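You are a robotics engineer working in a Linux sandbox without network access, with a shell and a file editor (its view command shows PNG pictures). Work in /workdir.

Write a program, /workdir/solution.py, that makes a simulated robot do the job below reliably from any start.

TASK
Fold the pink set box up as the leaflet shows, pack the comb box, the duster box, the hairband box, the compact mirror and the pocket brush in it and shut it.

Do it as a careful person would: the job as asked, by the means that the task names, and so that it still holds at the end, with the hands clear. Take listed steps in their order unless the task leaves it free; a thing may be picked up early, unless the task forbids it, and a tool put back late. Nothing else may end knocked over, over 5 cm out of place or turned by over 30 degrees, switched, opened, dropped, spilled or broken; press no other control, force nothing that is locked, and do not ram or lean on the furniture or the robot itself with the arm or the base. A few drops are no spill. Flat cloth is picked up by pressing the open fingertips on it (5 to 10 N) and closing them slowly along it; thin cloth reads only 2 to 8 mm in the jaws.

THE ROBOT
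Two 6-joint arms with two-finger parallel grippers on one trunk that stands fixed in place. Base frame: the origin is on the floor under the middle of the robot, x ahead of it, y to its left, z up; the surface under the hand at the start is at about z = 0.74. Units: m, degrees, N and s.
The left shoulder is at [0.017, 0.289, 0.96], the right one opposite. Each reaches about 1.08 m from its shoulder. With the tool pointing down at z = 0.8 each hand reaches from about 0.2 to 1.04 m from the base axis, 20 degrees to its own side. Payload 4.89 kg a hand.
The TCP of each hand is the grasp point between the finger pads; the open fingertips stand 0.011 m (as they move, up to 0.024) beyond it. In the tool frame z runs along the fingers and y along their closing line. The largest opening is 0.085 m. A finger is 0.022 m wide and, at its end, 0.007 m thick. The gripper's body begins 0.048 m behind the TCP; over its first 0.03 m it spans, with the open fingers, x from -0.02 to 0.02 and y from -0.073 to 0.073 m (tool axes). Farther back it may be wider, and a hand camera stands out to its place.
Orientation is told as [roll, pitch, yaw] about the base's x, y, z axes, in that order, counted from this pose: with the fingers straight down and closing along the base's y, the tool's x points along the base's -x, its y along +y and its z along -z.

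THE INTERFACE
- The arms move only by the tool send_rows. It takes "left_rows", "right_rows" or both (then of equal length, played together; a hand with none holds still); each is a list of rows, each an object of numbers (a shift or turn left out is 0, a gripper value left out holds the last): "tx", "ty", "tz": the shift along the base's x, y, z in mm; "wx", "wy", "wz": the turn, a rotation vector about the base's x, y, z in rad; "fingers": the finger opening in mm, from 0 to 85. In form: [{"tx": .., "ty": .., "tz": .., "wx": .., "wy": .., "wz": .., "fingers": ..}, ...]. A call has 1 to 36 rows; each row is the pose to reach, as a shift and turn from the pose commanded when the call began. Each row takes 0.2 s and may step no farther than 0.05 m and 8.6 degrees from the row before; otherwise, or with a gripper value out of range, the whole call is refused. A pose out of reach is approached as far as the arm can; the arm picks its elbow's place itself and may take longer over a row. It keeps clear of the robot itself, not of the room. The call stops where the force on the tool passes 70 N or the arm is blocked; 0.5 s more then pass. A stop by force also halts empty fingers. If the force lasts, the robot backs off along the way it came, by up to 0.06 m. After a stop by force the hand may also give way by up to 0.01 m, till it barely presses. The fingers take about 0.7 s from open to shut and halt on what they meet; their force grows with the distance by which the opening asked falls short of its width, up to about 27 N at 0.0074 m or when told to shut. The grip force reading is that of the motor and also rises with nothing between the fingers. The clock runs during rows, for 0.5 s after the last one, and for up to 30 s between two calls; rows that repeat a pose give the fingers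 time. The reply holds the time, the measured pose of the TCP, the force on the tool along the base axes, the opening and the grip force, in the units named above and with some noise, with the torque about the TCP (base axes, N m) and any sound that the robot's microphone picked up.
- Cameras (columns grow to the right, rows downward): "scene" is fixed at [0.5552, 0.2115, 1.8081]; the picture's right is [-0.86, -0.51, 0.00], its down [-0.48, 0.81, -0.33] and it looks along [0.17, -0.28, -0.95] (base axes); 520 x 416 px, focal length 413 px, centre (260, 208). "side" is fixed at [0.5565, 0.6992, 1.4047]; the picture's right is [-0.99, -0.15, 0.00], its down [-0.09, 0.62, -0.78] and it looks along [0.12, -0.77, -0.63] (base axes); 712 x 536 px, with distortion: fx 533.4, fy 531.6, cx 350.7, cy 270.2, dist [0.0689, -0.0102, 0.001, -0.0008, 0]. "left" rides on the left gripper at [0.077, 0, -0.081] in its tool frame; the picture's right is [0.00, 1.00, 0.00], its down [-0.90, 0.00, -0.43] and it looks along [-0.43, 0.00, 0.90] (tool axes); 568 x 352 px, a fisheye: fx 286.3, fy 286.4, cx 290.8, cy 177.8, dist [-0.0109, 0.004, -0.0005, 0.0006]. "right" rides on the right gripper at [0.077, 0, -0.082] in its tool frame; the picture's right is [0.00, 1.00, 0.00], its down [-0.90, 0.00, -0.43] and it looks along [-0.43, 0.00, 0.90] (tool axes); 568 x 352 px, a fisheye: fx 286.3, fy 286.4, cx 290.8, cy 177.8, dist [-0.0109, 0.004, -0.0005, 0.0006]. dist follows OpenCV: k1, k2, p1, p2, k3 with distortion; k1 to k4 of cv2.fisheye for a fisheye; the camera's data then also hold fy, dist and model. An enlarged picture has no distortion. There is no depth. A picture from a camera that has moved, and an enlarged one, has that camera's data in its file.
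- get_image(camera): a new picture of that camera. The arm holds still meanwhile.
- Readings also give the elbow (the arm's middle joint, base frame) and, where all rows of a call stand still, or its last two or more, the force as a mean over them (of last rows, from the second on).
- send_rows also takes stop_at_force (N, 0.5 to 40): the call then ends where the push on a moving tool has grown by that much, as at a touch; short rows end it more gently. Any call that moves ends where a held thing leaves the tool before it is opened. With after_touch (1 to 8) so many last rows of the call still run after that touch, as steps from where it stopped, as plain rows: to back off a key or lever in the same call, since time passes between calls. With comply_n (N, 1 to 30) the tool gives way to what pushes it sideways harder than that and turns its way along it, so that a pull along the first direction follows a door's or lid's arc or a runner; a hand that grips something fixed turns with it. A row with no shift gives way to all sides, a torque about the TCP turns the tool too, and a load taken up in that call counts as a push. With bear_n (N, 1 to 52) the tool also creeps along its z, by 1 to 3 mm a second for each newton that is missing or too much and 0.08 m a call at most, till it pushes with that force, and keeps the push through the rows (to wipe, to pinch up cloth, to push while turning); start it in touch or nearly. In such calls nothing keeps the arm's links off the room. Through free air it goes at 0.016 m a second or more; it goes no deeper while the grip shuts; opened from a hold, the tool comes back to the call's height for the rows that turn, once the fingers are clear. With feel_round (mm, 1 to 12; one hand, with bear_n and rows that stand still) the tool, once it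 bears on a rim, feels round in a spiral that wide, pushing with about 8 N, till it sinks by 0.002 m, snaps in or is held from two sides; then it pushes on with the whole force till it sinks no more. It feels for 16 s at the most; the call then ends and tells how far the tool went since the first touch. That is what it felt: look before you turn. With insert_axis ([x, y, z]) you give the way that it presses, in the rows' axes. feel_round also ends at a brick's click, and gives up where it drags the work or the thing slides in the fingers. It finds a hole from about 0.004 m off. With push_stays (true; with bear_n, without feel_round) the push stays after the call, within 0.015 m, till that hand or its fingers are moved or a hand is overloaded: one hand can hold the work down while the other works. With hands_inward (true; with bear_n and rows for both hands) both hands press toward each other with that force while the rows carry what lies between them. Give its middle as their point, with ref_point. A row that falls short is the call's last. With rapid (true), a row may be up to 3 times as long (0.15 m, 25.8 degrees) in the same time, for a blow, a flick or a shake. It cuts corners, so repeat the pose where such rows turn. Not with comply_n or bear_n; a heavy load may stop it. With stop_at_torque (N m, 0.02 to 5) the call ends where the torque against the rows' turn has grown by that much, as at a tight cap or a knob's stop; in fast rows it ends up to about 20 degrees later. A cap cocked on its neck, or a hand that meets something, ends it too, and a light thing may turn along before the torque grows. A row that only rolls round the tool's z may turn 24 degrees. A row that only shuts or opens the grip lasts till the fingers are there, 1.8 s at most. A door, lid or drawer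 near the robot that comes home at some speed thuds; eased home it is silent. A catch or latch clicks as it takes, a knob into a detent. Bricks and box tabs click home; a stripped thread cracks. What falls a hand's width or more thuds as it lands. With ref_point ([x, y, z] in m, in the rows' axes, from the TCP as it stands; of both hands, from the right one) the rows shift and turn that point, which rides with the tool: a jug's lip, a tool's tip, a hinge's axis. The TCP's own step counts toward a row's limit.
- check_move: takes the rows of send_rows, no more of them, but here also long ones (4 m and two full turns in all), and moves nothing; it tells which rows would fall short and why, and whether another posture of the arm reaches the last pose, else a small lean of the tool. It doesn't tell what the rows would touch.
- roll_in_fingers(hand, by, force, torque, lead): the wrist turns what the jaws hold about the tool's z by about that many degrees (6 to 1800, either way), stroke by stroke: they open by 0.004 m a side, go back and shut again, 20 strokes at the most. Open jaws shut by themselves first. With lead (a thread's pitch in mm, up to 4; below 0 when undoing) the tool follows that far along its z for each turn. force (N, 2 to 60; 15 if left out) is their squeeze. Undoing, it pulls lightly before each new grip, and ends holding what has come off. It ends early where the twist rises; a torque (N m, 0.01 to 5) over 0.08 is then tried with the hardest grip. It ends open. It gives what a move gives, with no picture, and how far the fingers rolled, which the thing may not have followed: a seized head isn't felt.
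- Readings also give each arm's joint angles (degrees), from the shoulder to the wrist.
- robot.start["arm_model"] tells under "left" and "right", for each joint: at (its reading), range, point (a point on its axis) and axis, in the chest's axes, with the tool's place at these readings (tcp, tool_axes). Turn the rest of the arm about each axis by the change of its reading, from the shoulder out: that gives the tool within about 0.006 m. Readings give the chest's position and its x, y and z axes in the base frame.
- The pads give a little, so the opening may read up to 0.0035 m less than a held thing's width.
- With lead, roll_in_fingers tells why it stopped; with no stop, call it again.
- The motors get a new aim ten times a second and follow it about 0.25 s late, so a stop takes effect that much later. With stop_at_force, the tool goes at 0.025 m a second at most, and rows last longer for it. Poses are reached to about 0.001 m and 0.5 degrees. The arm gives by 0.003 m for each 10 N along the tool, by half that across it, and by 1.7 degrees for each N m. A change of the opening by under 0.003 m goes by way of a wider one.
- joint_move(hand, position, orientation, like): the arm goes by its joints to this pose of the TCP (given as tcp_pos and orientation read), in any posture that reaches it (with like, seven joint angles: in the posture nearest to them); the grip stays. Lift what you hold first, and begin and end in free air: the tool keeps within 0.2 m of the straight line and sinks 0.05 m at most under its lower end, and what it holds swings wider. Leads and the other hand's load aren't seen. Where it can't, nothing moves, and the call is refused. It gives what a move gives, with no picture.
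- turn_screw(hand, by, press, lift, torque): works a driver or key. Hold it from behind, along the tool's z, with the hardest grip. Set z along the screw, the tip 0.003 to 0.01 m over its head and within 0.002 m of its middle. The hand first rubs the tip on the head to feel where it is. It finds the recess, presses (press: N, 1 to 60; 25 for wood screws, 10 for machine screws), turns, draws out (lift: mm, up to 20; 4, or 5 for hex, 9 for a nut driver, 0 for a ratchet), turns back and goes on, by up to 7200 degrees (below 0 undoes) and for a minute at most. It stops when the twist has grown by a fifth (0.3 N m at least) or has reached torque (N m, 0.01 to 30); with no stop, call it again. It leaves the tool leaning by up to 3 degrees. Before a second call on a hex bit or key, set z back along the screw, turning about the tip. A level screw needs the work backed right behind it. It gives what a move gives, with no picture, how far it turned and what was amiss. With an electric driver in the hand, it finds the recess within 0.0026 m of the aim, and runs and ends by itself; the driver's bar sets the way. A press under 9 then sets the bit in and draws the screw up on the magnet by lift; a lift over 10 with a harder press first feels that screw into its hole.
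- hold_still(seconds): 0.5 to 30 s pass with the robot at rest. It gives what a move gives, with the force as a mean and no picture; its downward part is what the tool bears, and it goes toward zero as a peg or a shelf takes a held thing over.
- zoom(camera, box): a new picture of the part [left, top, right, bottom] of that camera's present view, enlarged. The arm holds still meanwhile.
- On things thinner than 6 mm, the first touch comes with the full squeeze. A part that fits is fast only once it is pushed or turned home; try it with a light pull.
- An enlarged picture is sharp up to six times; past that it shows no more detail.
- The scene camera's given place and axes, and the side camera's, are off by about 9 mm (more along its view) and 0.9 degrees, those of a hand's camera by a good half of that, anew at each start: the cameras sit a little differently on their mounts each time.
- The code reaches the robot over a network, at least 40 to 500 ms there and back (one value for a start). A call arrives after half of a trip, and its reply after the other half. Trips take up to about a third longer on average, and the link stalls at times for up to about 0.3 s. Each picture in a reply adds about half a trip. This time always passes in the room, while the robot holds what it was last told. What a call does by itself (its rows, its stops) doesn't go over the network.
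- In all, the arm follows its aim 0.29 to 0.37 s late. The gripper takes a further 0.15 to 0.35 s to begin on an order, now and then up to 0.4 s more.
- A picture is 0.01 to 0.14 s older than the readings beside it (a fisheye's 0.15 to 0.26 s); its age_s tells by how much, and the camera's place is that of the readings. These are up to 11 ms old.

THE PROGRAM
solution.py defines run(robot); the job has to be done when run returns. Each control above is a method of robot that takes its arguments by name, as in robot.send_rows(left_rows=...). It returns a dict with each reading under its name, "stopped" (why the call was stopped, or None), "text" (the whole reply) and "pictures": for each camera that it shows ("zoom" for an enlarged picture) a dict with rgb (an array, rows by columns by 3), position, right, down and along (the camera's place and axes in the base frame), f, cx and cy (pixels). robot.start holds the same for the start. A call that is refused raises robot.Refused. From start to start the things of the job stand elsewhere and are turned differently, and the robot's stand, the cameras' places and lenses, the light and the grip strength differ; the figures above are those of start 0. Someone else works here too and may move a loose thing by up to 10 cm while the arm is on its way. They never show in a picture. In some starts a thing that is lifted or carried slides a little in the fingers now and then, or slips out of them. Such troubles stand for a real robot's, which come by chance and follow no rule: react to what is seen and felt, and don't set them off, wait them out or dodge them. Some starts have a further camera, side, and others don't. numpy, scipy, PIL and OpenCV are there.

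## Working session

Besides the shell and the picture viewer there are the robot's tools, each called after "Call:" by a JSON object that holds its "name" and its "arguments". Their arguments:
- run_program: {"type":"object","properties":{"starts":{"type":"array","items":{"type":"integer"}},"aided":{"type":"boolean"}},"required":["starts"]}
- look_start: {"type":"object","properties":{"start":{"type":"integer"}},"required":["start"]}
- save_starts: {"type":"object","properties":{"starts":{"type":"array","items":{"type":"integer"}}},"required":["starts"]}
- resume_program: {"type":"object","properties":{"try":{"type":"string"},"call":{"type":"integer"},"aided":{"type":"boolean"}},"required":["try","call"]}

Start 0 reads:
time_s: 0.0
left_tcp_pos: [0.5477, 0.12, 1.0301]
left_orientation: [0.0, 0.0, 0.0]
left_ft_force: [0.3, 0.3, -0.3]
left_moment: [0.03, 0.03, -0.05]
left_width: 0.0854
left_gripper_force: 0.0
left_joint angles: [18.1, 10.7, 0.0, 94.9, 105.6, 90.0, 18.1]
left_elbow: [0.1329, 0.3881, 1.3803]
right_tcp_pos: [0.6642, -0.4335, 0.9766]
right_orientation: [0.0, 0.0, 0.0]
right_ft_force: [-0.3, 0.3, -0.8]
right_moment: [-0.01, -0.01, 0.03]
right_width: 0.0853
right_gripper_force: 0.1
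right_joint angles: [-14.1, 17.2, 0.0, 94.8, 112.1, 90.0, -14.1]
right_elbow: [0.1827, -0.4451, 1.3683]
chest position: [0.0002, 0.0, 0.9599]
chest axes: [[1.0, 0.0, 0.0], [0.0, 1.0, 0.0], [0.0, 0.0, 1.0]]
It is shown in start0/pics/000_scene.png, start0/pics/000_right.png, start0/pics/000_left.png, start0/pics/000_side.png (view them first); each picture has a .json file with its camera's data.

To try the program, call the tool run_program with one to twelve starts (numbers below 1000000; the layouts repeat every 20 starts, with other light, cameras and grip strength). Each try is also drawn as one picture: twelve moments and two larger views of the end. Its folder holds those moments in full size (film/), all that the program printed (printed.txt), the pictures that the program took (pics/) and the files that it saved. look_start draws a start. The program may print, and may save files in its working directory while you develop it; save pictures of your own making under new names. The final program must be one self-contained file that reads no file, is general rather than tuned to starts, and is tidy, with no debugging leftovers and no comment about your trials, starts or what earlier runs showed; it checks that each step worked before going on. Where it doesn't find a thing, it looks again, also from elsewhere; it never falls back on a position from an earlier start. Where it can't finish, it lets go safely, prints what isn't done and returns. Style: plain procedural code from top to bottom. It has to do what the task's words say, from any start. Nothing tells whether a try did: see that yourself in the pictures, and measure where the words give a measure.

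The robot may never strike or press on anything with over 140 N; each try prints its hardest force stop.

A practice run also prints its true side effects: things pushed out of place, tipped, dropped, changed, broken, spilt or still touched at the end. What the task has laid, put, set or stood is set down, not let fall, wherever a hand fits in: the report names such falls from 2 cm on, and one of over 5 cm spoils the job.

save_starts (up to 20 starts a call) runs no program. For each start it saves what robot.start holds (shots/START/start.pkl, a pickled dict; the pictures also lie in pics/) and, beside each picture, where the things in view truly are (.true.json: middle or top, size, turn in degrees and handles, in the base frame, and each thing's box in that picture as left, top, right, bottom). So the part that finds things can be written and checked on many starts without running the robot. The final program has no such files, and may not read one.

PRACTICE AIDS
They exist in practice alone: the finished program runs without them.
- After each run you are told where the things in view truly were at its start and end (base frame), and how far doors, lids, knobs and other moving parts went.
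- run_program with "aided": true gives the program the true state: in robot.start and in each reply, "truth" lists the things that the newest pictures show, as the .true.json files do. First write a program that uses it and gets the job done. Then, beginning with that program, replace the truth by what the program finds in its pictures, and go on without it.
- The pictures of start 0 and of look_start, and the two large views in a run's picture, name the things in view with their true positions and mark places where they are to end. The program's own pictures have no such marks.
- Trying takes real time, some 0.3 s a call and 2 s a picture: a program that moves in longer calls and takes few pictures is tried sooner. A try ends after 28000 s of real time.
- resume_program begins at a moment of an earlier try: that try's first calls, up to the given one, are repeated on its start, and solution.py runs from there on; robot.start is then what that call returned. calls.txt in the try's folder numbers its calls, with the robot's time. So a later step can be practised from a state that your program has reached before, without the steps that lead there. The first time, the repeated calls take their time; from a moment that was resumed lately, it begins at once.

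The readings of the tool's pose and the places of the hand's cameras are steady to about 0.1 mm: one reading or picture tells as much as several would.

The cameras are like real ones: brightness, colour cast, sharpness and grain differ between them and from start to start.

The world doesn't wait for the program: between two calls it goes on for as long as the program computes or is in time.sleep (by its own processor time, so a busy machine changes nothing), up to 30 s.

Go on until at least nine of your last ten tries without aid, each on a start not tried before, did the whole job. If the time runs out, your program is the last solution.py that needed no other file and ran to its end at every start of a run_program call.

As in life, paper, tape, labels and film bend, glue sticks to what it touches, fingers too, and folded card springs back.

```bash
cd /workdir; ls -laR . | head -100; nproc; free -g; python3 -c "import cv2, numpy, scipy; print(cv2.__version__, numpy.__version__, scipy.__version__)"
```

```text
.:
total 16
drwxr-xr-x  4 agent agent 4096 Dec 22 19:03 .
drwxr-xr-x 22 root  root  4096 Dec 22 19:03 ..
drwxr-xr-x  2 agent agent 4096 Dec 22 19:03 pics
drwxr-xr-x  3 agent agent 4096 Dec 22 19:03 start0

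./pics:
total 8
drwxr-xr-x 2 agent agent 4096 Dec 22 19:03 .
drwxr-xr-x 4 agent agent 4096 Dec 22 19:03 ..

./start0:
total 12
drwxr-xr-x 3 agent agent 4096 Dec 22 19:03 .
drwxr-xr-x 4 agent agent 4096 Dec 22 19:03 ..
drwxr-xr-x 2 agent agent 4096 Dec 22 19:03 pics

./start0/pics:
total 1348
drwxr-xr-x 2 agent agent   4096 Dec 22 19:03 .
drwxr-xr-x 3 agent agent   4096 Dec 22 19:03 ..
-rw-r--r-- 1 agent agent    273 Jan  1  1970 000_left.json
-rw-r--r-- 1 agent agent 273820 Jan  1  1970 000_left.png
-rw-r--r-- 1 agent agent    274 Jan  1  1970 000_right.json
-rw-r--r-- 1 agent agent 254635 Jan  1  1970 000_right.png
-rw-r--r-- 1 agent agent    199 Jan  1  1970 000_scene.json
-rw-r--r-- 1 agent agent 329061 Jan  1  1970 000_scene.png
-rw-r--r-- 1 agent agent    277 Jan  1  1970 000_side.json
-rw-r--r-- 1 agent agent 489343 Jan  1  1970 000_side.png
2
               total        used        free      shared  buff/cache   available
Mem:               3           0           3           0           0           3
Swap:              0           0           0
4.12.0 2.3.5 1.16.1
```

View /workdir/start0/pics/000_scene.png

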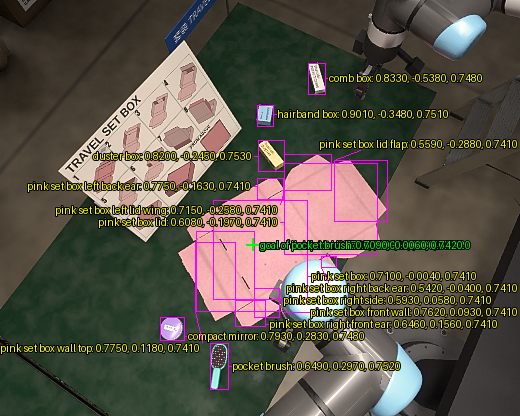

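View /workdir/start0/pics/000_side.png

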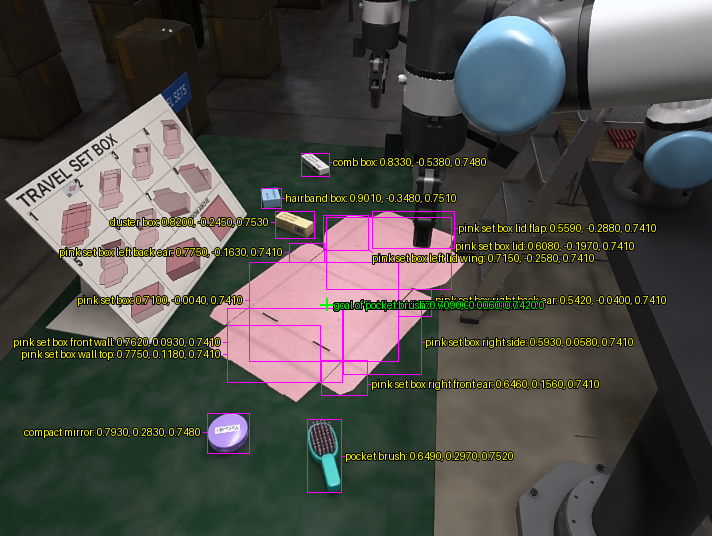

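View /workdir/start0/pics/000_left.png

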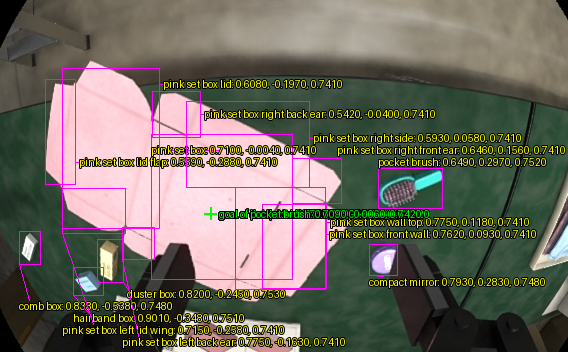

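View /workdir/start0/pics/000_right.png

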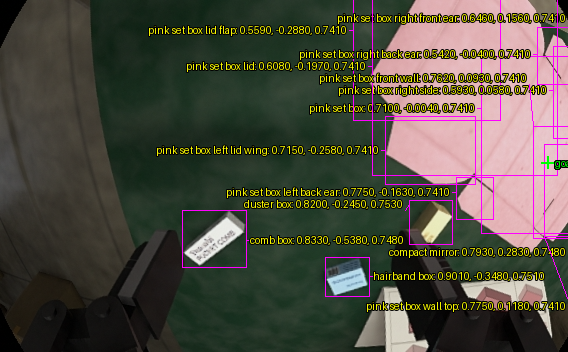

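Call:
{"name": "save_starts", "arguments": {"starts": [0,1,2,3,4,5,6,7,8,9,10,11,12,13,14,15,16,17,18,19]}}

```text
shots/0: start.pkl, pics/000_scene.true.json, pics/000_right.true.json, pics/000_left.true.json, pics/000_side.true.json
shots/1: start.pkl, pics/000_scene.true.json, pics/000_right.true.json, pics/000_left.true.json, pics/000_side.true.json
shots/2: start.pkl, pics/000_scene.true.json, pics/000_right.true.json, pics/000_left.true.json, pics/000_side.true.json
shots/3: start.pkl, pics/000_scene.true.json, pics/000_right.true.json, pics/000_left.true.json, pics/000_side.true.json
shots/4: start.pkl, pics/000_scene.true.json, pics/000_right.true.json, pics/000_left.true.json, pics/000_side.true.json
shots/5: start.pkl, pics/000_scene.true.json, pics/000_right.true.json, pics/000_left.true.json, pics/000_side.true.json
shots/6: start.pkl, pics/000_scene.true.json, pics/000_right.true.json, pics/000_left.true.json, pics/000_side.true.json
shots/7: start.pkl, pics/000_scene.true.json, pics/000_right.true.json, pics/000_left.true.json, pics/000_side.true.json
shots/8: start.pkl, pics/000_scene.true.json, pics/000_right.true.json, pics/000_left.true.json, pics/000_side.true.json
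shots/9: start.pkl, pics/000_scene.true.json, pics/000_right.true.json, pics/000_left.true.json, pics/000_side.true.json
shots/10: start.pkl, pics/000_scene.true.json, pics/000_right.true.json, pics/000_left.true.json, pics/000_side.true.json
shots/11: start.pkl, pics/000_scene.true.json, pics/000_right.true.json, pics/000_left.true.json, pics/000_side.true.json
shots/12: start.pkl, pics/000_scene.true.json, pics/000_right.true.json, pics/000_left.true.json, pics/000_side.true.json
shots/13: start.pkl, pics/000_scene.true.json, pics/000_right.true.json, pics/000_left.true.json, pics/000_side.true.json
shots/14: start.pkl, pics/000_scene.true.json, pics/000_right.true.json, pics/000_left.true.json, pics/000_side.true.json
shots/15: start.pkl, pics/000_scene.true.json, pics/000_right.true.json, pics/000_left.true.json, pics/000_side.true.json
shots/16: start.pkl, pics/000_scene.true.json, pics/000_right.true.json, pics/000_left.true.json, pics/000_side.true.json
shots/17: start.pkl, pics/000_scene.true.json, pics/000_right.true.json, pics/000_left.true.json, pics/000_side.true.json
shots/18: start.pkl, pics/000_scene.true.json, pics/000_right.true.json, pics/000_left.true.json, pics/000_side.true.json
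shots/19: start.pkl, pics/000_scene.true.json, pics/000_right.true.json, pics/000_left.true.json, pics/000_side.true.json
```

```bash
cd /workdir; cat start0/pics/*.json; ls -R shots | head -40
```

```text
{"position": [0.4703, 0.1211, 1.1113], "right": [-0.0018, 1.0, -0.0024], "down": [0.9028, 0.0027, 0.4301], "along": [0.4301, -0.0014, -0.9028], "f": 286.3, "cx": 290.8, "cy": 177.8, "fy": 286.4, "dist": [-0.0109, 0.004, -0.0005, 0.0006], "model": "fisheye", "age_s": 0.174}{"position": [0.5871, -0.4335, 1.0583], "right": [-0.0017, 1.0, -0.0019], "down": [0.9031, 0.0024, 0.4295], "along": [0.4295, -0.0009, -0.9031], "f": 286.3, "cx": 290.8, "cy": 177.8, "fy": 286.4, "dist": [-0.0109, 0.004, -0.0005, 0.0006], "model": "fisheye", "age_s": 0.216}{"position": [0.5552, 0.2115, 1.8081], "right": [-0.8616, -0.5077, 0.0], "down": [-0.4799, 0.8144, -0.3262], "along": [0.1656, -0.2811, -0.9453], "f": 412.9, "cx": 260.0, "cy": 208.0, "age_s": 0.044}{"position": [0.5565, 0.6992, 1.4047], "right": [-0.9889, -0.1487, 0.0], "down": [-0.0935, 0.6221, -0.7773], "along": [0.1156, -0.7687, -0.6291], "f": 533.4, "cx": 350.7, "cy": 270.2, "fy": 531.6, "dist": [0.0689, -0.0102, 0.001, -0.0008, 0], "model": "radial", "age_s": 0.023}shots:
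0
1
10
11
12
13
14
15
16
17
18
19
2
3
4
5
6
7
8
9

shots/0:
pics
start.pkl

shots/0/pics:
000_left.json
000_left.png
000_left.true.json
000_right.json
000_right.png
000_right.true.json
000_scene.json
000_scene.png
000_scene.true.json
000_side.json
000_side.png
000_side.true.json
```

```bash
cd /workdir; cat shots/0/pics/000_scene.true.json; echo; python3 -c "
import pickle
d=pickle.load(open('shots/0/start.pkl','rb'))
for k,v in d.items():
    if k=='pictures':
        for c,p in v.items(): print(c,{a:(b if a!='rgb' else b.shape) for a,b in p.items()})
    else: print(k,v)
"
```

```text
{"time_s": 0.0, "things": [{"name": "pink set box", "centre": [0.71, -0.004, 0.741], "size": [0.212, 0.169, 0.002], "yaw": 152.0, "tilt": 0, "foot_top_z": [0.74, 0.742], "box": [213, 200, 307, 299]}, {"name": "comb box", "centre": [0.833, -0.538, 0.748], "size": [0.096, 0.03, 0.016], "yaw": 132.0, "tilt": 0, "foot_top_z": [0.74, 0.756], "box": [308, 63, 325, 94]}, {"name": "pink set box inside", "top": [0.709, -0.006, 0.742], "size": [0.186, 0.136], "yaw": 152.0}, {"name": "duster box", "centre": [0.82, -0.245, 0.753], "size": [0.084, 0.028, 0.026], "yaw": 156.0, "tilt": 0, "foot_top_z": [0.74, 0.766], "box": [258, 140, 284, 171]}, {"name": "hairband box", "centre": [0.901, -0.348, 0.751], "size": [0.052, 0.04, 0.022], "yaw": -68.0, "tilt": 0, "foot_top_z": [0.74, 0.762], "box": [257, 105, 273, 126]}, {"name": "compact mirror", "centre": [0.793, 0.283, 0.748], "size": [0.055, 0.055, 0.017], "yaw": 17.0, "tilt": 0, "foot_top_z": [0.74, 0.757], "box": [160, 317, 184, 340]}, {"name": "pocket brush", "centre": [0.649, 0.297, 0.752], "size": [0.102, 0.04, 0.025], "yaw": -66.0, "tilt": 0, "foot_top_z": [0.74, 0.765], "box": [210, 343, 228, 389]}, {"name": "pink set box lid flap", "centre": [0.559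, -0.288, 0.741], "handles": [[0.552, -0.301, 0.741]], "moves": "turns", "axis": [-0.88, 0.47, 0.0], "pivot": [0.57, -0.268, 0.741], "now": 0.0, "shut_open": [90.0, 0.0], "box": [334, 160, 387, 221]}, {"name": "pink set box left lid wing", "centre": [0.715, -0.258, 0.741], "handles": [[0.723, -0.276, 0.741]], "moves": "turns", "axis": [-0.47, -0.88, 0.0], "pivot": [0.698, -0.245, 0.741], "now": 0.0, "shut_open": [90.0, 0.0], "box": [284, 154, 331, 190]}, {"name": "pink set box right side", "centre": [0.593, 0.058, 0.741], "moves": "turns", "axis": [0.47, 0.88, 0.0], "pivot": [0.616, 0.045, 0.741], "now": 0.0, "shut_open": [90.0, 0.0], "box": [254, 288, 279, 317]}, {"name": "pink set box right front ear", "centre": [0.646, 0.156, 0.741], "handles": [[0.661, 0.174, 0.741]], "moves": "turns", "axis": [0.88, -0.47, 0.0], "pivot": [0.632, 0.13, 0.741], "now": -0.0, "shut_open": [90.0, 0.0], "box": [235, 300, 265, 326]}, {"name": "pink set box right back ear", "centre": [0.542, -0.04, 0.741], "handles": [[0.536, -0.06, 0.741]], "moves": "turns", "axis": [-0.88, 0.47, 0.0], "pivot": [0.554, -0.015, 0.741], "now": 0.0, "shut_open": [90.0, 0.0], "box": [321, 256, 336, 267]}, {"name": "pink set box lid", "centre": [0.608, -0.197, 0.741], "moves": "turns", "axis": [-0.88, 0.47, 0.0], "pivot": [0.646, -0.125, 0.741], "now": 0.0, "shut_open": [90.0, 0.0], "box": [284, 163, 377, 254]}, {"name": "pink set box front wall", "centre": [0.762, 0.093, 0.741], "moves": "turns", "axis": [0.88, -0.47, 0.0], "pivot": [0.75, 0.07, 0.741], "now": -0.0, "shut_open": [90.0, 0.0], "box": [196, 231, 254, 311]}, {"name": "pink set box wall top", "centre": [0.775, 0.118, 0.741], "moves": "turns", "axis": [0.88, -0.47, 0.0], "pivot": [0.774, 0.116, 0.741], "now": -0.0, "shut_open": [90.0, 0.0], "box": [195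, 242, 235, 311]}, {"name": "pink set box left back ear", "centre": [0.775, -0.163, 0.741], "handles": [[0.755, -0.177, 0.741]], "moves": "turns", "axis": [-0.88, 0.47, 0.0], "pivot": [0.788, -0.139, 0.741], "now": 0.0, "shut_open": [90.0, 0.0], "box": [257, 178, 283, 199]}]}
stopped None
text time_s: 0.0
left_tcp_pos: [0.5477, 0.12, 1.0301]
left_orientation: [0.0, 0.0, 0.0]
left_ft_force: [0.3, 0.3, -0.3]
left_moment: [0.03, 0.03, -0.05]
left_width: 0.0854
left_gripper_force: 0.0
left_joint angles: [18.1, 10.7, 0.0, 94.9, 105.6, 90.0, 18.1]
left_elbow: [0.1329, 0.3881, 1.3803]
right_tcp_pos: [0.6642, -0.4335, 0.9766]
right_orientation: [0.0, 0.0, 0.0]
right_ft_force: [-0.3, 0.3, -0.8]
right_moment: [-0.01, -0.01, 0.03]
right_width: 0.0853
right_gripper_force: 0.1
right_joint angles: [-14.1, 17.2, 0.0, 94.8, 112.1, 90.0, -14.1]
right_elbow: [0.1827, -0.4451, 1.3683]
chest position: [0.0002, 0.0, 0.9599]
chest axes: [[1.0, 0.0, 0.0], [0.0, 1.0, 0.0], [0.0, 0.0, 1.0]]
time_s 0.0
left_tcp_pos [0.5477, 0.12, 1.0301]
left_orientation [0.0, 0.0, 0.0]
left_ft_force [0.3, 0.3, -0.3]
left_moment [0.03, 0.03, -0.05]
left_width 0.0854
left_gripper_force 0.0
left_joint angles [18.1, 10.7, 0.0, 94.9, 105.6, 90.0, 18.1]
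left_elbow [0.1329, 0.3881, 1.3803]
right_tcp_pos [0.6642, -0.4335, 0.9766]
right_orientation [0.0, 0.0, 0.0]
right_ft_force [-0.3, 0.3, -0.8]
right_moment [-0.01, -0.01, 0.03]
right_width 0.0853
right_gripper_force 0.1
right_joint angles [-14.1, 17.2, 0.0, 94.8, 112.1, 90.0, -14.1]
right_elbow [0.1827, -0.4451, 1.3683]
chest position [0.0002, 0.0, 0.9599]
chest axes [[1.0, 0.0, 0.0], [0.0, 1.0, 0.0], [0.0, 0.0, 1.0]]
scene {'position': array([0.5552, 0.2115, 1.8081]), 'right': array([-0.8616, -0.5077,  0.    ]), 'down': array([-0.4799,  0.8144, -0.3262]), 'along': array([ 0.1656, -0.2811, -0.9453]), 'f': 412.9, 'cx': 260.0, 'cy': 208.0, 'age_s': 0.044, 'rgb': (416, 520, 3)}
right {'position': array([ 0.5871, -0.4335,  1.0583]), 'right': array([-0.0017,  1.    , -0.0019]), 'down': array([0.9031, 0.0024, 0.4295]), 'along': array([ 4.295e-01, -9.000e-04, -9.031e-01]), 'f': 286.3, 'cx': 290.8, 'cy': 177.8, 'fy': 286.4, 'dist': array([-0.0109,  0.004 , -0.0005,  0.0006]), 'model': 'fisheye', 'age_s': 0.216, 'rgb': (352, 568, 3)}
left {'position': array([0.4703, 0.1211, 1.1113]), 'right': array([-0.0018,  1.    , -0.0024]), 'down': array([0.9028, 0.0027, 0.4301]), 'along': array([ 0.4301, -0.0014, -0.9028]), 'f': 286.3, 'cx': 290.8, 'cy': 177.8, 'fy': 286.4, 'dist': array([-0.0109,  0.004 , -0.0005,  0.0006]), 'model': 'fisheye', 'age_s': 0.174, 'rgb': (352, 568, 3)}
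side {'position': array([0.5565, 0.6992, 1.4047]), 'right': array([-0.9889, -0.1487,  0.    ]), 'down': array([-0.0935,  0.6221, -0.7773]), 'along': array([ 0.1156, -0.7687, -0.6291]), 'f': 533.4, 'cx': 350.7, 'cy': 270.2, 'fy': 531.6, 'dist': array([ 0.0689, -0.0102,  0.001 , -0.0008,  0.    ]), 'model': 'radial', 'age_s': 0.023, 'rgb': (536, 712, 3)}
arm_model {'left': {'at': [18.08, 10.71, 0.0, 94.88, 105.62, 89.99, 18.09], 'range': [[-170.0, 170.0], [-95.0, 112.0], [0.0, 0.0], [2.0, 164.0], [-66.0, 273.0], [-170.0, 170.0], [-175.0, 175.0]], 'point': [[0.06, 0.42, 0.0], [0.0172, 0.2888, 0.0], [0.0172, 0.2888, 0.0], [0.1329, 0.3888, 0.4176], [0.4919, 0.2717, 0.3122], [0.4525, 0.1509, 0.3122], [0.5476, 0.1199, 0.2122]], 'axis': [[0.0, 0.0, -1.0], [0.3103, 0.9506, 0.0], [0.0, 0.0, 0.0], [0.3103, 0.9506, 0.0], [-0.3103, -0.9506, 0.0], [0.9506, -0.3103, 0.0003], [-0.0003, 0.0003, 1.0]], 'slides': [False, False, False, False, False, False, False], 'tcp': [0.5476, 0.1198, 0.0702], 'tool_axes': [[-1.0, -0.0002, -0.0003], [-0.0002, 1.0, -0.0003], [0.0003, -0.0003, -1.0]]}, 'right': {'at': [-14.08, 17.24, 0.0, 94.82, 112.07, 90.01, -14.08], 'range': [[-170.0, 170.0], [-95.0, 112.0], [0.0, 0.0], [2.0, 164.0], [-66.0, 273.0], [-170.0, 170.0], [-175.0, 175.0]], 'point': [[0.06, -0.42, 0.0], [0.0936, -0.2862, 0.0], [0.0936, -0.2862, 0.0], [0.1839, -0.4439, 0.4059], [0.5363, -0.5323, 0.2587], [0.5672, -0.4091, 0.2587], [0.6642, -0.4334, 0.1587]], 'axis': [[0.0, 0.0, 1.0], [0.2433, 0.9699, 0.0], [0.0, 0.0, 0.0], [0.2433, 0.9699, 0.0], [-0.2433, -0.9699, 0.0], [-0.9699, 0.2433, 0.0], [0.0, -0.0002, -1.0]], 'slides': [False, False, False, False, False, False, False], 'tcp': [0.6642, -0.4335, 0.0166], 'tool_axes': [[-1.0, 0.0, 0.0], [0.0, 1.0, -0.0002], [0.0, -0.0002, -1.0]]}}
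```

View /workdir/shots/0/pics/000_side.png

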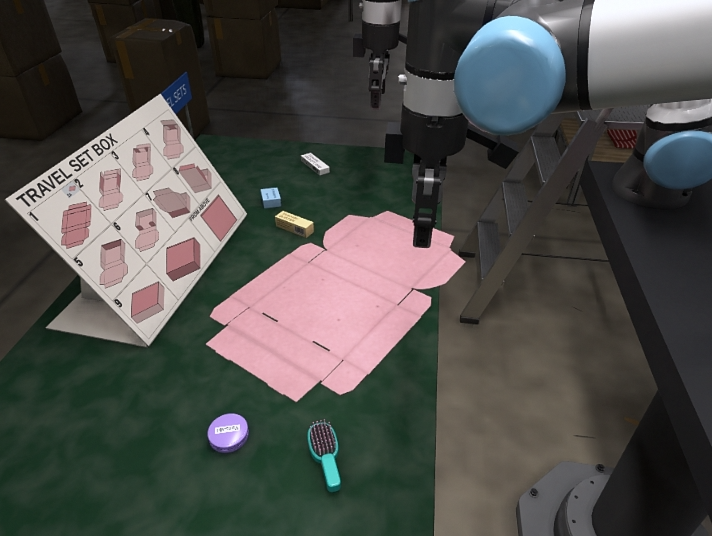

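```bash
cd /workdir; mkdir -p dev; cat > dev/survey.py <<'E'
import pickle, json, glob, numpy as np
from PIL import Image
ims=[]
for s in range(20):
    d=pickle.load(open(f'shots/{s}/start.pkl','rb'))
    T={}
    for f in glob.glob(f'shots/{s}/pics/*.true.json'):
        for t in json.load(open(f))['things']: T.setdefault(t['name'],t)
    print(s, list(d['pictures'].keys()), d['left_tcp_pos'], d['right_tcp_pos'], d['chest position'])
    for n in ['pink set box','pink set box inside','comb box','duster box','hairband box','compact mirror','pocket brush']:
        t=T.get(n)
        if t: print('    ',n,t.get('centre',t.get('top')),t['size'],t['yaw'])
        else: print('    ',n,None)
    ims.append(d['pictures']['scene']['rgb'])
for k in range(2):
    rows=[np.hstack(ims[k*10+i*4:k*10+i*4+4]) for i in range(2)]
Image.fromarray(np.vstack([np.hstack(ims[i*4:i*4+4]) for i in range(3)])).save('dev/a.png')
Image.fromarray(np.vstack([np.hstack(ims[12+i*4:12+i*4+4]) for i in range(2)])).save('dev/b.png')
E
python3 dev/survey.py
```

```text
0 ['scene', 'right', 'left', 'side'] [0.5477, 0.12, 1.0301] [0.6642, -0.4335, 0.9766] [0.0002, 0.0, 0.9599]
     pink set box [0.71, -0.004, 0.741] [0.212, 0.169, 0.002] 152.0
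     pink set box inside [0.709, -0.006, 0.742] [0.186, 0.136] 152.0
     comb box [0.833, -0.538, 0.748] [0.096, 0.03, 0.016] 132.0
     duster box [0.82, -0.245, 0.753] [0.084, 0.028, 0.026] 156.0
     hairband box [0.901, -0.348, 0.751] [0.052, 0.04, 0.022] -68.0
     compact mirror [0.793, 0.283, 0.748] [0.055, 0.055, 0.017] 17.0
     pocket brush [0.649, 0.297, 0.752] [0.102, 0.04, 0.025] -66.0
1 ['scene', 'right', 'left', 'side'] [0.5379, 0.1579, 1.0459] [0.5211, -0.2063, 1.0673] [-0.0001, -0.0001, 0.9598]
     pink set box [0.612, -0.014, 0.741] [0.212, 0.169, 0.002] 177.0
     pink set box inside [0.612, -0.016, 0.742] [0.186, 0.136] 177.0
     comb box [0.514, -0.47, 0.748] [0.096, 0.03, 0.016] -163.0
     duster box [0.833, -0.181, 0.753] [0.084, 0.028, 0.026] 12.0
     hairband box [0.549, -0.372, 0.752] [0.052, 0.04, 0.022] 141.0
     compact mirror [0.539, 0.407, 0.748] [0.055, 0.055, 0.017] 50.0
     pocket brush [0.712, 0.349, 0.752] [0.102, 0.04, 0.025] -75.0
2 ['scene', 'right', 'left', 'side'] [0.5479, 0.1183, 1.0423] [0.5779, -0.3703, 1.0766] [0.0, 0.0002, 0.96]
     pink set box [0.545, -0.058, 0.741] [0.212, 0.169, 0.002] 171.0
     pink set box inside [0.544, -0.059, 0.742] [0.186, 0.136] 171.0
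     comb box [0.464, -0.305, 0.75] [0.096, 0.03, 0.016] 27.0
     duster box [0.616, -0.368, 0.755] [0.084, 0.028, 0.026] 150.0
     hairband box [0.711, -0.495, 0.751] [0.052, 0.04, 0.022] 52.0
     compact mirror [0.488, 0.253, 0.748] [0.055, 0.055, 0.017] 101.0
     pocket brush [0.747, 0.332, 0.752] [0.102, 0.04, 0.025] 139.0
3 ['scene', 'right', 'left', 'side'] [0.5238, 0.1996, 1.0747] [0.6842, -0.3259, 0.9833] [-0.0001, -0.0, 0.96]
     pink set box [0.669, -0.048, 0.741] [0.212, 0.169, 0.002] -8.0
     pink set box inside [0.669, -0.047, 0.742] [0.186, 0.136] -8.0
     comb box [0.845, -0.324, 0.748] [0.096, 0.03, 0.016] 35.0
     duster box [0.56, -0.439, 0.753] [0.084, 0.028, 0.026] 77.0
     hairband box [0.687, -0.352, 0.751] [0.052, 0.04, 0.022] 45.0
     compact mirror [0.568, 0.442, 0.748] [0.055, 0.055, 0.017] 123.0
     pocket brush [0.76, 0.465, 0.752] [0.102, 0.04, 0.025] -30.0
4 ['scene', 'right', 'left', 'side'] [0.5538, 0.0848, 1.0564] [0.5156, -0.3962, 1.03] [0.0, -0.0001, 0.9599]
     pink set box [0.636, -0.21, 0.741] [0.212, 0.169, 0.002] 10.0
     pink set box inside [0.636, -0.209, 0.742] [0.186, 0.136] 10.0
     comb box [0.667, -0.562, 0.748] [0.096, 0.03, 0.016] -31.0
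     duster box [0.737, -0.457, 0.753] [0.084, 0.028, 0.026] -18.0
     hairband box [0.576, -0.483, 0.751] [0.052, 0.04, 0.022] 5.0
     compact mirror [0.693, 0.347, 0.748] [0.055, 0.055, 0.017] -156.0
     pocket brush [0.637, 0.248, 0.752] [0.102, 0.04, 0.025] -168.0
5 ['scene', 'right', 'left', 'side'] [0.5605, 0.0041, 1.0228] [0.5965, -0.5262, 1.0041] [-0.0001, -0.0001, 0.9599]
     pink set box [0.707, -0.225, 0.741] [0.212, 0.169, 0.002] 23.0
     pink set box inside [0.707, -0.224, 0.742] [0.186, 0.136] 23.0
     comb box [0.566, -0.499, 0.748] [0.096, 0.03, 0.016] 85.0
     duster box [0.877, -0.53, 0.753] [0.084, 0.028, 0.026] -7.0
     hairband box [0.766, -0.58, 0.751] [0.052, 0.04, 0.022] -56.0
     compact mirror [0.747, 0.208, 0.748] [0.055, 0.055, 0.017] 167.0
     pocket brush [0.628, 0.245, 0.752] [0.102, 0.04, 0.025] 135.0
6 ['scene', 'right', 'left', 'side'] [0.6328, 0.2121, 1.0635] [0.697, -0.2734, 1.0095] [0.0001, 0.0001, 0.9601]
     pink set box [0.652, 0.089, 0.741] [0.212, 0.169, 0.002] 150.0
     pink set box inside [0.651, 0.088, 0.742] [0.186, 0.136] 150.0
     comb box [0.856, -0.504, 0.748] [0.096, 0.03, 0.016] 144.0
     duster box [0.869, -0.382, 0.753] [0.084, 0.028, 0.026] -28.0
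     hairband box [0.593, -0.32, 0.751] [0.052, 0.04, 0.022] -73.0
     compact mirror [0.612, 0.335, 0.748] [0.055, 0.055, 0.017] 163.0
     pocket brush [0.775, 0.342, 0.752] [0.102, 0.04, 0.025] -178.0
7 ['scene', 'right', 'left', 'side'] [0.6496, 0.1098, 1.0168] [0.6143, -0.3621, 0.9776] [0.0002, -0.0001, 0.9602]
     pink set box [0.619, -0.036, 0.741] [0.212, 0.169, 0.002] -159.0
     pink set box inside [0.62, -0.038, 0.742] [0.186, 0.136] -159.0
     comb box [0.695, -0.559, 0.748] [0.096, 0.03, 0.016] -33.0
     duster box [0.482, -0.358, 0.753] [0.084, 0.028, 0.026] 95.0
     hairband box [0.6, -0.359, 0.752] [0.052, 0.04, 0.022] 107.0
     compact mirror [0.573, 0.395, 0.748] [0.055, 0.055, 0.017] -120.0
     pocket brush [0.735, 0.258, 0.752] [0.102, 0.04, 0.025] -124.0
8 ['scene', 'right', 'left', 'side'] [0.6408, 0.087, 1.0094] [0.5855, -0.399, 1.0391] [-0.0, 0.0001, 0.9597]
     pink set box [0.571, -0.067, 0.741] [0.212, 0.169, 0.002] 163.0
     pink set box inside [0.57, -0.068, 0.742] [0.186, 0.136] 163.0
     comb box [0.798, -0.436, 0.748] [0.096, 0.03, 0.016] 48.0
     duster box [0.552, -0.497, 0.753] [0.084, 0.028, 0.026] 75.0
     hairband box [0.524, -0.379, 0.753] [0.052, 0.04, 0.022] 59.0
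     compact mirror [0.534, 0.268, 0.748] [0.055, 0.055, 0.017] 17.0
     pocket brush [0.742, 0.269, 0.752] [0.102, 0.04, 0.025] -137.0
9 ['scene', 'right', 'left', 'side'] [0.5228, 0.2891, 1.037] [0.4068, -0.5929, 1.0065] [-0.0001, 0.0002, 0.96]
     pink set box [0.782, 0.119, 0.741] [0.212, 0.169, 0.002] 167.0
     pink set box inside [0.782, 0.117, 0.742] [0.186, 0.136] 167.0
     comb box [1.037, -0.342, 0.748] [0.096, 0.03, 0.016] -105.0
     duster box [0.95, -0.202, 0.753] [0.084, 0.028, 0.026] 164.0
     hairband box [0.621, -0.302, 0.751] [0.052, 0.04, 0.022] 60.0
     compact mirror [0.615, 0.435, 0.748] [0.055, 0.055, 0.017] -168.0
     pocket brush [0.763, 0.447, 0.752] [0.102, 0.04, 0.025] 124.0
10 ['scene', 'right', 'left', 'side'] [0.6717, 0.1778, 1.0203] [0.6459, -0.3689, 1.0718] [-0.0, -0.0, 0.96]
     pink set box [0.69, -0.173, 0.741] [0.212, 0.169, 0.002] 14.0
     pink set box inside [0.69, -0.172, 0.742] [0.186, 0.136] 14.0
     comb box [0.869, -0.52, 0.748] [0.096, 0.03, 0.016] -96.0
     duster box [0.778, -0.426, 0.753] [0.084, 0.028, 0.026] 93.0
     hairband box [0.605, -0.471, 0.751] [0.052, 0.04, 0.022] 132.0
     compact mirror [0.685, 0.298, 0.748] [0.055, 0.055, 0.017] -19.0
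     pocket brush [0.872, 0.374, 0.752] [0.102, 0.04, 0.025] -125.0
11 ['scene', 'right', 'left', 'side'] [0.6862, 0.4166, 1.0147] [0.5352, -0.1668, 1.0509] [0.0001, 0.0, 0.96]
     pink set box [0.679, 0.159, 0.741] [0.212, 0.169, 0.002] 162.0
     pink set box inside [0.679, 0.158, 0.742] [0.186, 0.136] 162.0
     comb box [0.719, -0.364, 0.748] [0.096, 0.03, 0.016] 169.0
     duster box [0.506, -0.296, 0.753] [0.084, 0.028, 0.026] 103.0
     hairband box [0.805, -0.23, 0.751] [0.052, 0.04, 0.022] -42.0
     compact mirror [0.568, 0.443, 0.748] [0.055, 0.055, 0.017] 58.0
     pocket brush [0.7, 0.472, 0.752] [0.102, 0.04, 0.025] -32.0
12 ['scene', 'right', 'left', 'side'] [0.5339, 0.1708, 1.0244] [0.6876, -0.369, 1.0506] [-0.0001, 0.0, 0.9599]
     pink set box [0.742, 0.052, 0.741] [0.212, 0.169, 0.002] 167.0
     pink set box inside [0.742, 0.051, 0.742] [0.186, 0.136] 167.0
     comb box [0.876, -0.542, 0.748] [0.096, 0.03, 0.016] -168.0
     duster box [0.914, -0.385, 0.753] [0.084, 0.028, 0.026] -134.0
     hairband box [0.78, -0.394, 0.751] [0.052, 0.04, 0.022] -1.0
     compact mirror [0.623, 0.284, 0.748] [0.055, 0.055, 0.017] 164.0
     pocket brush [0.761, 0.41, 0.752] [0.102, 0.04, 0.025] 176.0
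13 ['scene', 'right', 'left', 'side'] [0.5347, 0.1679, 1.0004] [0.564, -0.2871, 1.0062] [0.0001, -0.0002, 0.9599]
     pink set box [0.645, 0.051, 0.741] [0.212, 0.169, 0.002] 155.0
     pink set box inside [0.645, 0.05, 0.742] [0.186, 0.136] 155.0
     comb box [0.604, -0.418, 0.748] [0.096, 0.03, 0.016] -58.0
     duster box [0.776, -0.229, 0.753] [0.084, 0.028, 0.026] 15.0
     hairband box [0.781, -0.34, 0.751] [0.052, 0.04, 0.022] -4.0
     compact mirror [0.55, 0.295, 0.748] [0.055, 0.055, 0.017] -37.0
     pocket brush [0.932, 0.34, 0.752] [0.102, 0.04, 0.025] -95.0
14 ['scene', 'right', 'left', 'side'] [0.5446, 0.1324, 1.0081] [0.3527, -0.6612, 1.0799] [0.0002, -0.0, 0.9601]
     pink set box [0.641, -0.034, 0.741] [0.212, 0.169, 0.002] 171.0
     pink set box inside [0.641, -0.035, 0.742] [0.186, 0.136] 171.0
     comb box [0.564, -0.443, 0.748] [0.096, 0.03, 0.016] 78.0
     duster box [0.946, -0.357, 0.753] [0.084, 0.028, 0.026] 47.0
     hairband box [0.911, -0.478, 0.751] [0.052, 0.04, 0.022] -51.0
     compact mirror [0.588, 0.223, 0.748] [0.055, 0.055, 0.017] 15.0
     pocket brush [0.728, 0.32, 0.752] [0.102, 0.04, 0.025] 104.0
15 ['scene', 'right', 'left', 'side'] [0.6302, 0.294, 1.0232] [0.6727, -0.4068, 0.9836] [0.0001, -0.0, 0.96]
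     pink set box [0.581, 0.011, 0.741] [0.212, 0.169, 0.002] 144.0
     pink set box inside [0.581, 0.01, 0.742] [0.186, 0.136] 144.0
     comb box [0.768, -0.41, 0.748] [0.096, 0.03, 0.016] 101.0
     duster box [0.753, -0.292, 0.753] [0.084, 0.028, 0.026] -162.0
     hairband box [0.622, -0.313, 0.751] [0.052, 0.04, 0.022] 128.0
     compact mirror [0.576, 0.384, 0.748] [0.055, 0.055, 0.017] -52.0
     pocket brush [0.832, 0.325, 0.752] [0.102, 0.04, 0.025] 1.0
16 ['scene', 'right', 'left', 'side'] [0.6626, 0.0731, 0.9831] [0.5876, -0.4951, 0.9723] [0.0001, 0.0, 0.9599]
     pink set box [0.634, -0.065, 0.741] [0.212, 0.169, 0.002] -175.0
     pink set box inside [0.634, -0.066, 0.742] [0.186, 0.136] -175.0
     comb box [0.731, -0.533, 0.748] [0.096, 0.03, 0.016] 85.0
     duster box [0.648, -0.425, 0.754] [0.084, 0.028, 0.026] 139.0
     hairband box [0.574, -0.57, 0.751] [0.052, 0.04, 0.022] 66.0
     compact mirror [0.495, 0.179, 0.748] [0.055, 0.055, 0.017] 168.0
     pocket brush [0.697, 0.249, 0.752] [0.102, 0.04, 0.025] -88.0
17 ['scene', 'right', 'left', 'side'] [0.5584, 0.0486, 1.046] [0.4874, -0.409, 0.9725] [-0.0, -0.0, 0.9599]
     pink set box [0.723, -0.2, 0.741] [0.212, 0.169, 0.002] 14.0
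     pink set box inside [0.722, -0.199, 0.742] [0.186, 0.136] 14.0
     comb box [0.958, -0.404, 0.748] [0.096, 0.03, 0.016] -40.0
     duster box [0.66, -0.535, 0.753] [0.084, 0.028, 0.026] 176.0
     hairband box [0.564, -0.482, 0.751] [0.052, 0.04, 0.022] 113.0
     compact mirror [0.62, 0.216, 0.748] [0.055, 0.055, 0.017] 164.0
     pocket brush [0.734, 0.234, 0.752] [0.102, 0.04, 0.025] 166.0
18 ['scene', 'right', 'left', 'side'] [0.5412, 0.1469, 1.06] [0.6551, -0.4487, 0.9808] [-0.0001, 0.0, 0.9598]
     pink set box [0.688, -0.038, 0.741] [0.212, 0.169, 0.002] 151.0
     pink set box inside [0.688, -0.039, 0.742] [0.186, 0.136] 151.0
     comb box [0.838, -0.48, 0.748] [0.096, 0.03, 0.016] -79.0
     duster box [0.816, -0.305, 0.753] [0.084, 0.028, 0.026] -139.0
     hairband box [0.671, -0.452, 0.751] [0.052, 0.04, 0.022] 178.0
     compact mirror [0.56, 0.369, 0.748] [0.055, 0.055, 0.017] -96.0
     pocket brush [0.706, 0.383, 0.752] [0.102, 0.04, 0.025] -67.0
19 ['scene', 'right', 'left', 'side'] [0.6719, 0.1975, 0.9777] [0.6097, -0.262, 0.9798] [0.0001, 0.0, 0.96]
     pink set box [0.637, -0.007, 0.741] [0.212, 0.169, 0.002] 161.0
     pink set box inside [0.637, -0.008, 0.742] [0.186, 0.136] 161.0
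     comb box [0.483, -0.323, 0.75] [0.096, 0.03, 0.016] 76.0
     duster box [0.861, -0.296, 0.753] [0.084, 0.028, 0.026] -124.0
     hairband box [0.686, -0.383, 0.751] [0.052, 0.04, 0.022] 170.0
     compact mirror [0.614, 0.354, 0.748] [0.055, 0.055, 0.017] -129.0
     pocket brush [0.834, 0.357, 0.752] [0.102, 0.04, 0.025] 129.0
```

View /workdir/dev/a.png

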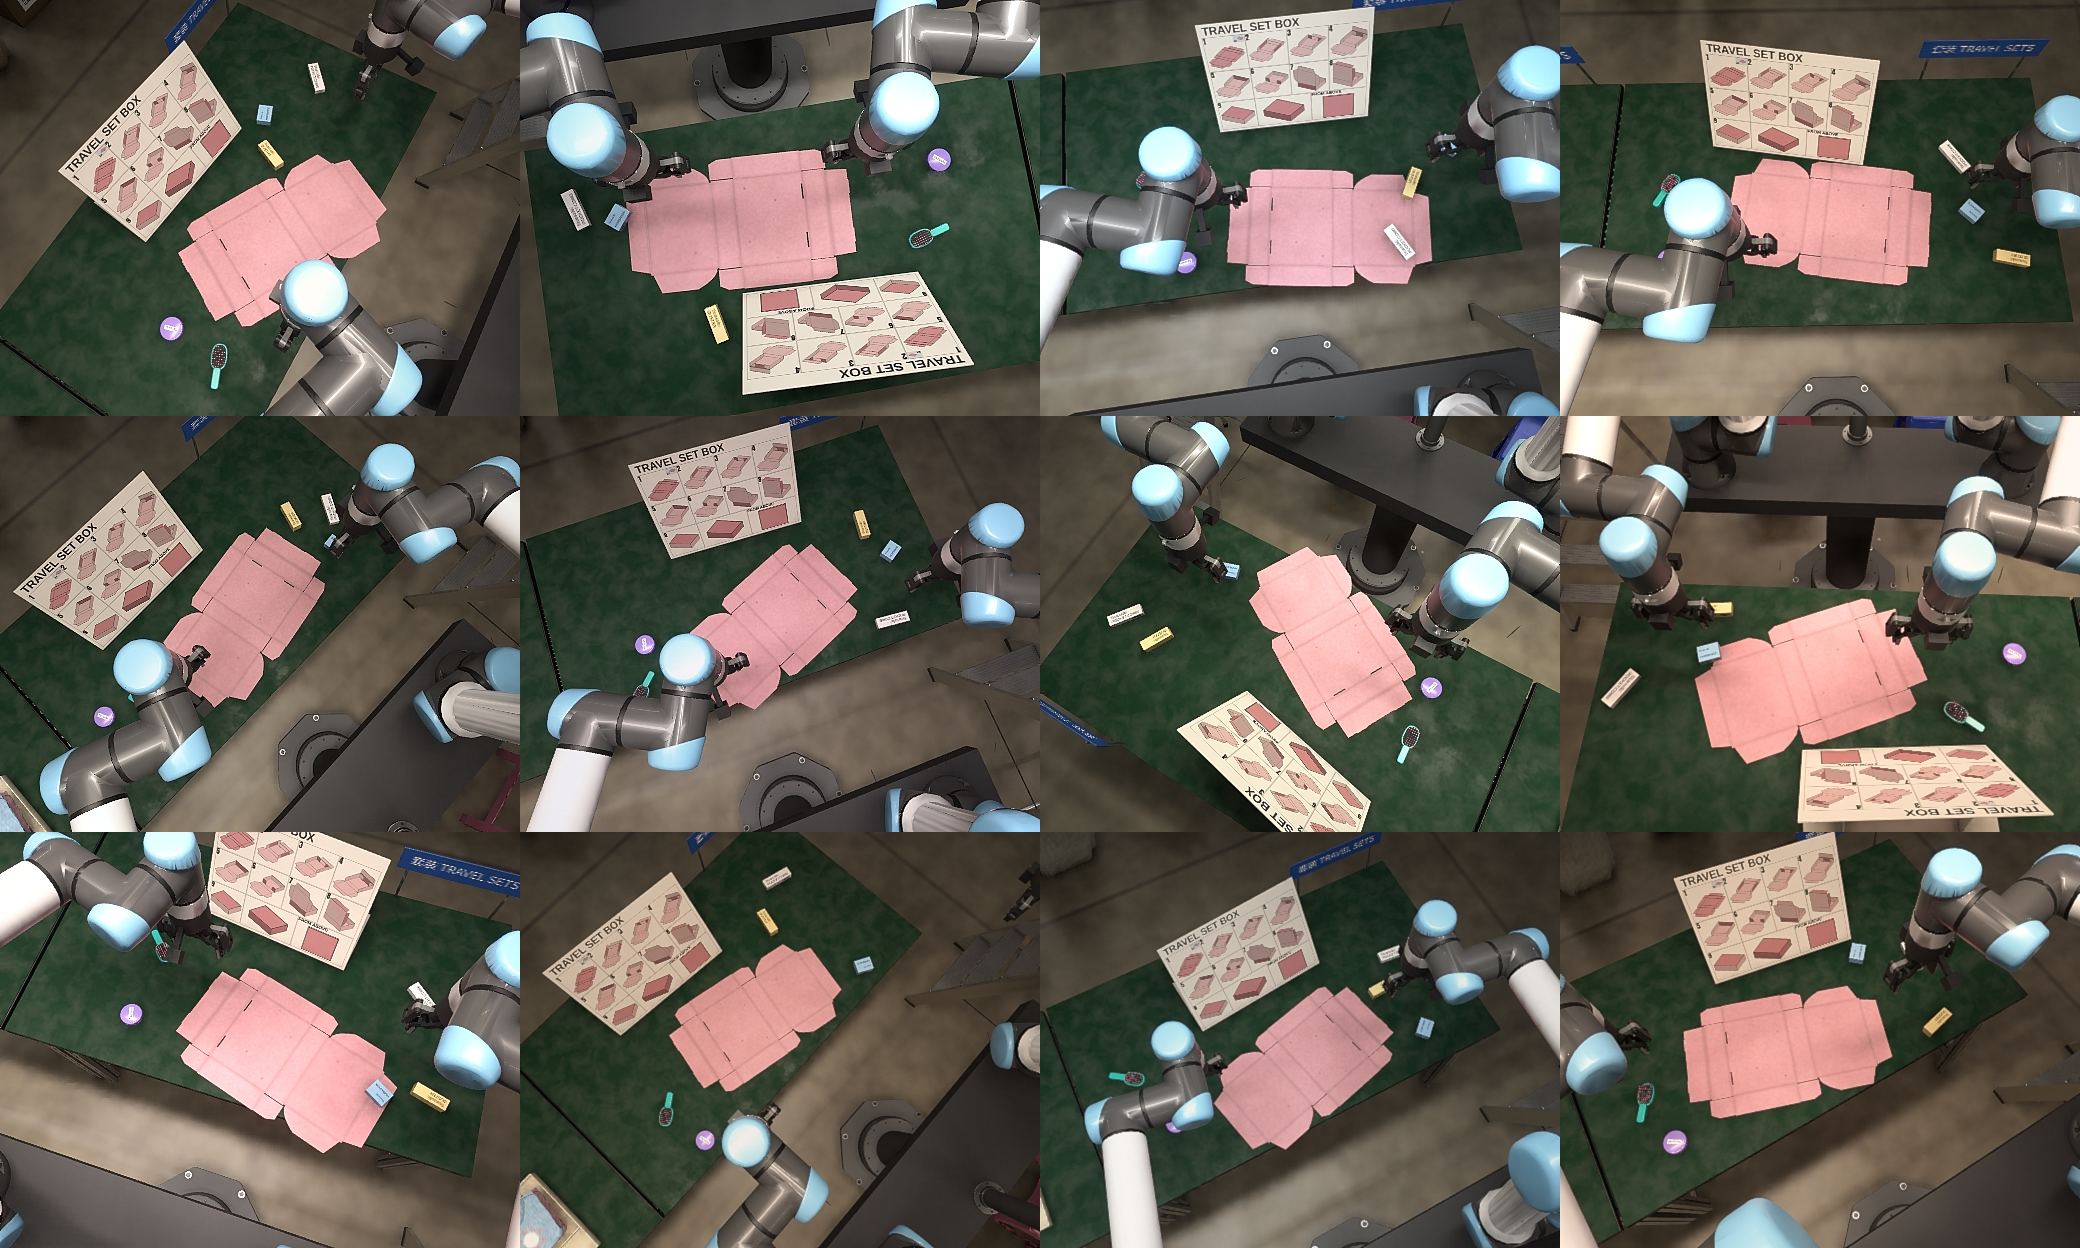

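View /workdir/dev/b.png

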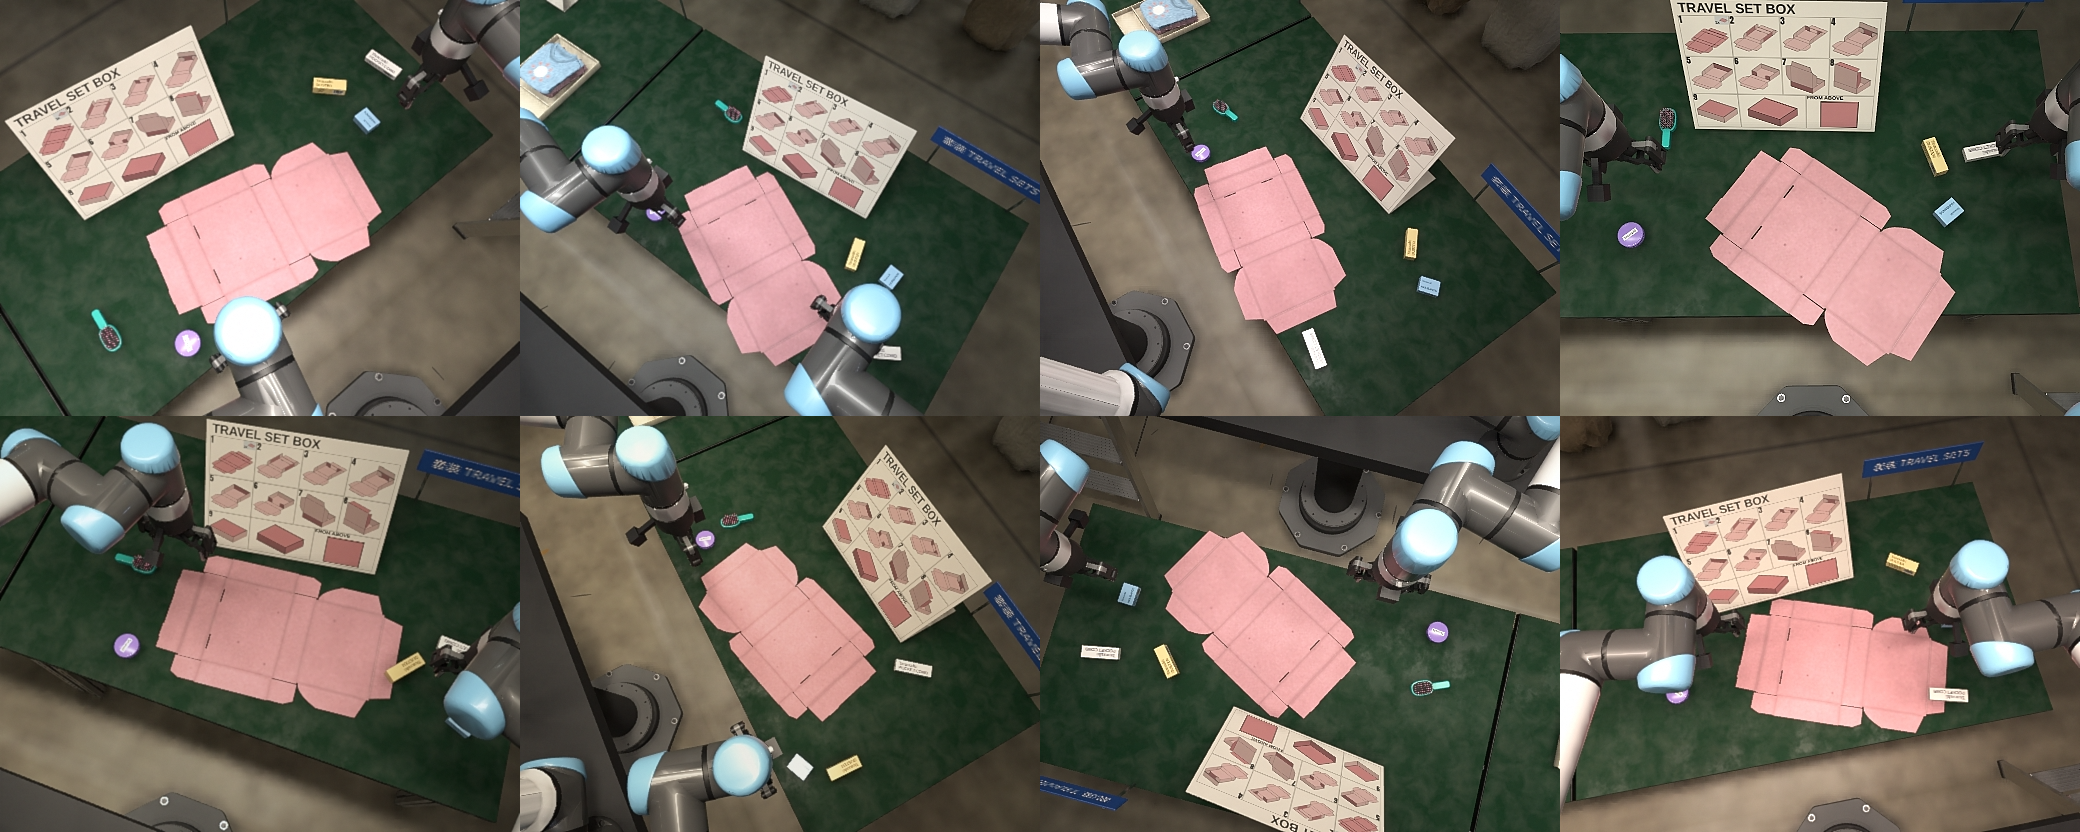

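```bash
cd /workdir; cat > solution.py <<'E'
import numpy as np
from PIL import Image
def run(robot):
    def z(name, cam, box):
        r = robot.zoom(camera=cam, box=box)
        p = r['pictures']['zoom']
        print(name, p['rgb'].shape, {k:v for k,v in p.items() if k!='rgb'})
        Image.fromarray(p['rgb']).save(name+'.png')
    z('leaf_all','scene',[100,0,340,140])
    for i in range(2):
        for j in range(3):
            z(f'leaf_{i}_{j}','scene',[110+j*66,5+i*60,110+j*66+87,5+i*60+70])
    z('blank','scene',[135,135,405,375])
    print(robot.start['truth'])
E
```

```text
(no output)
```

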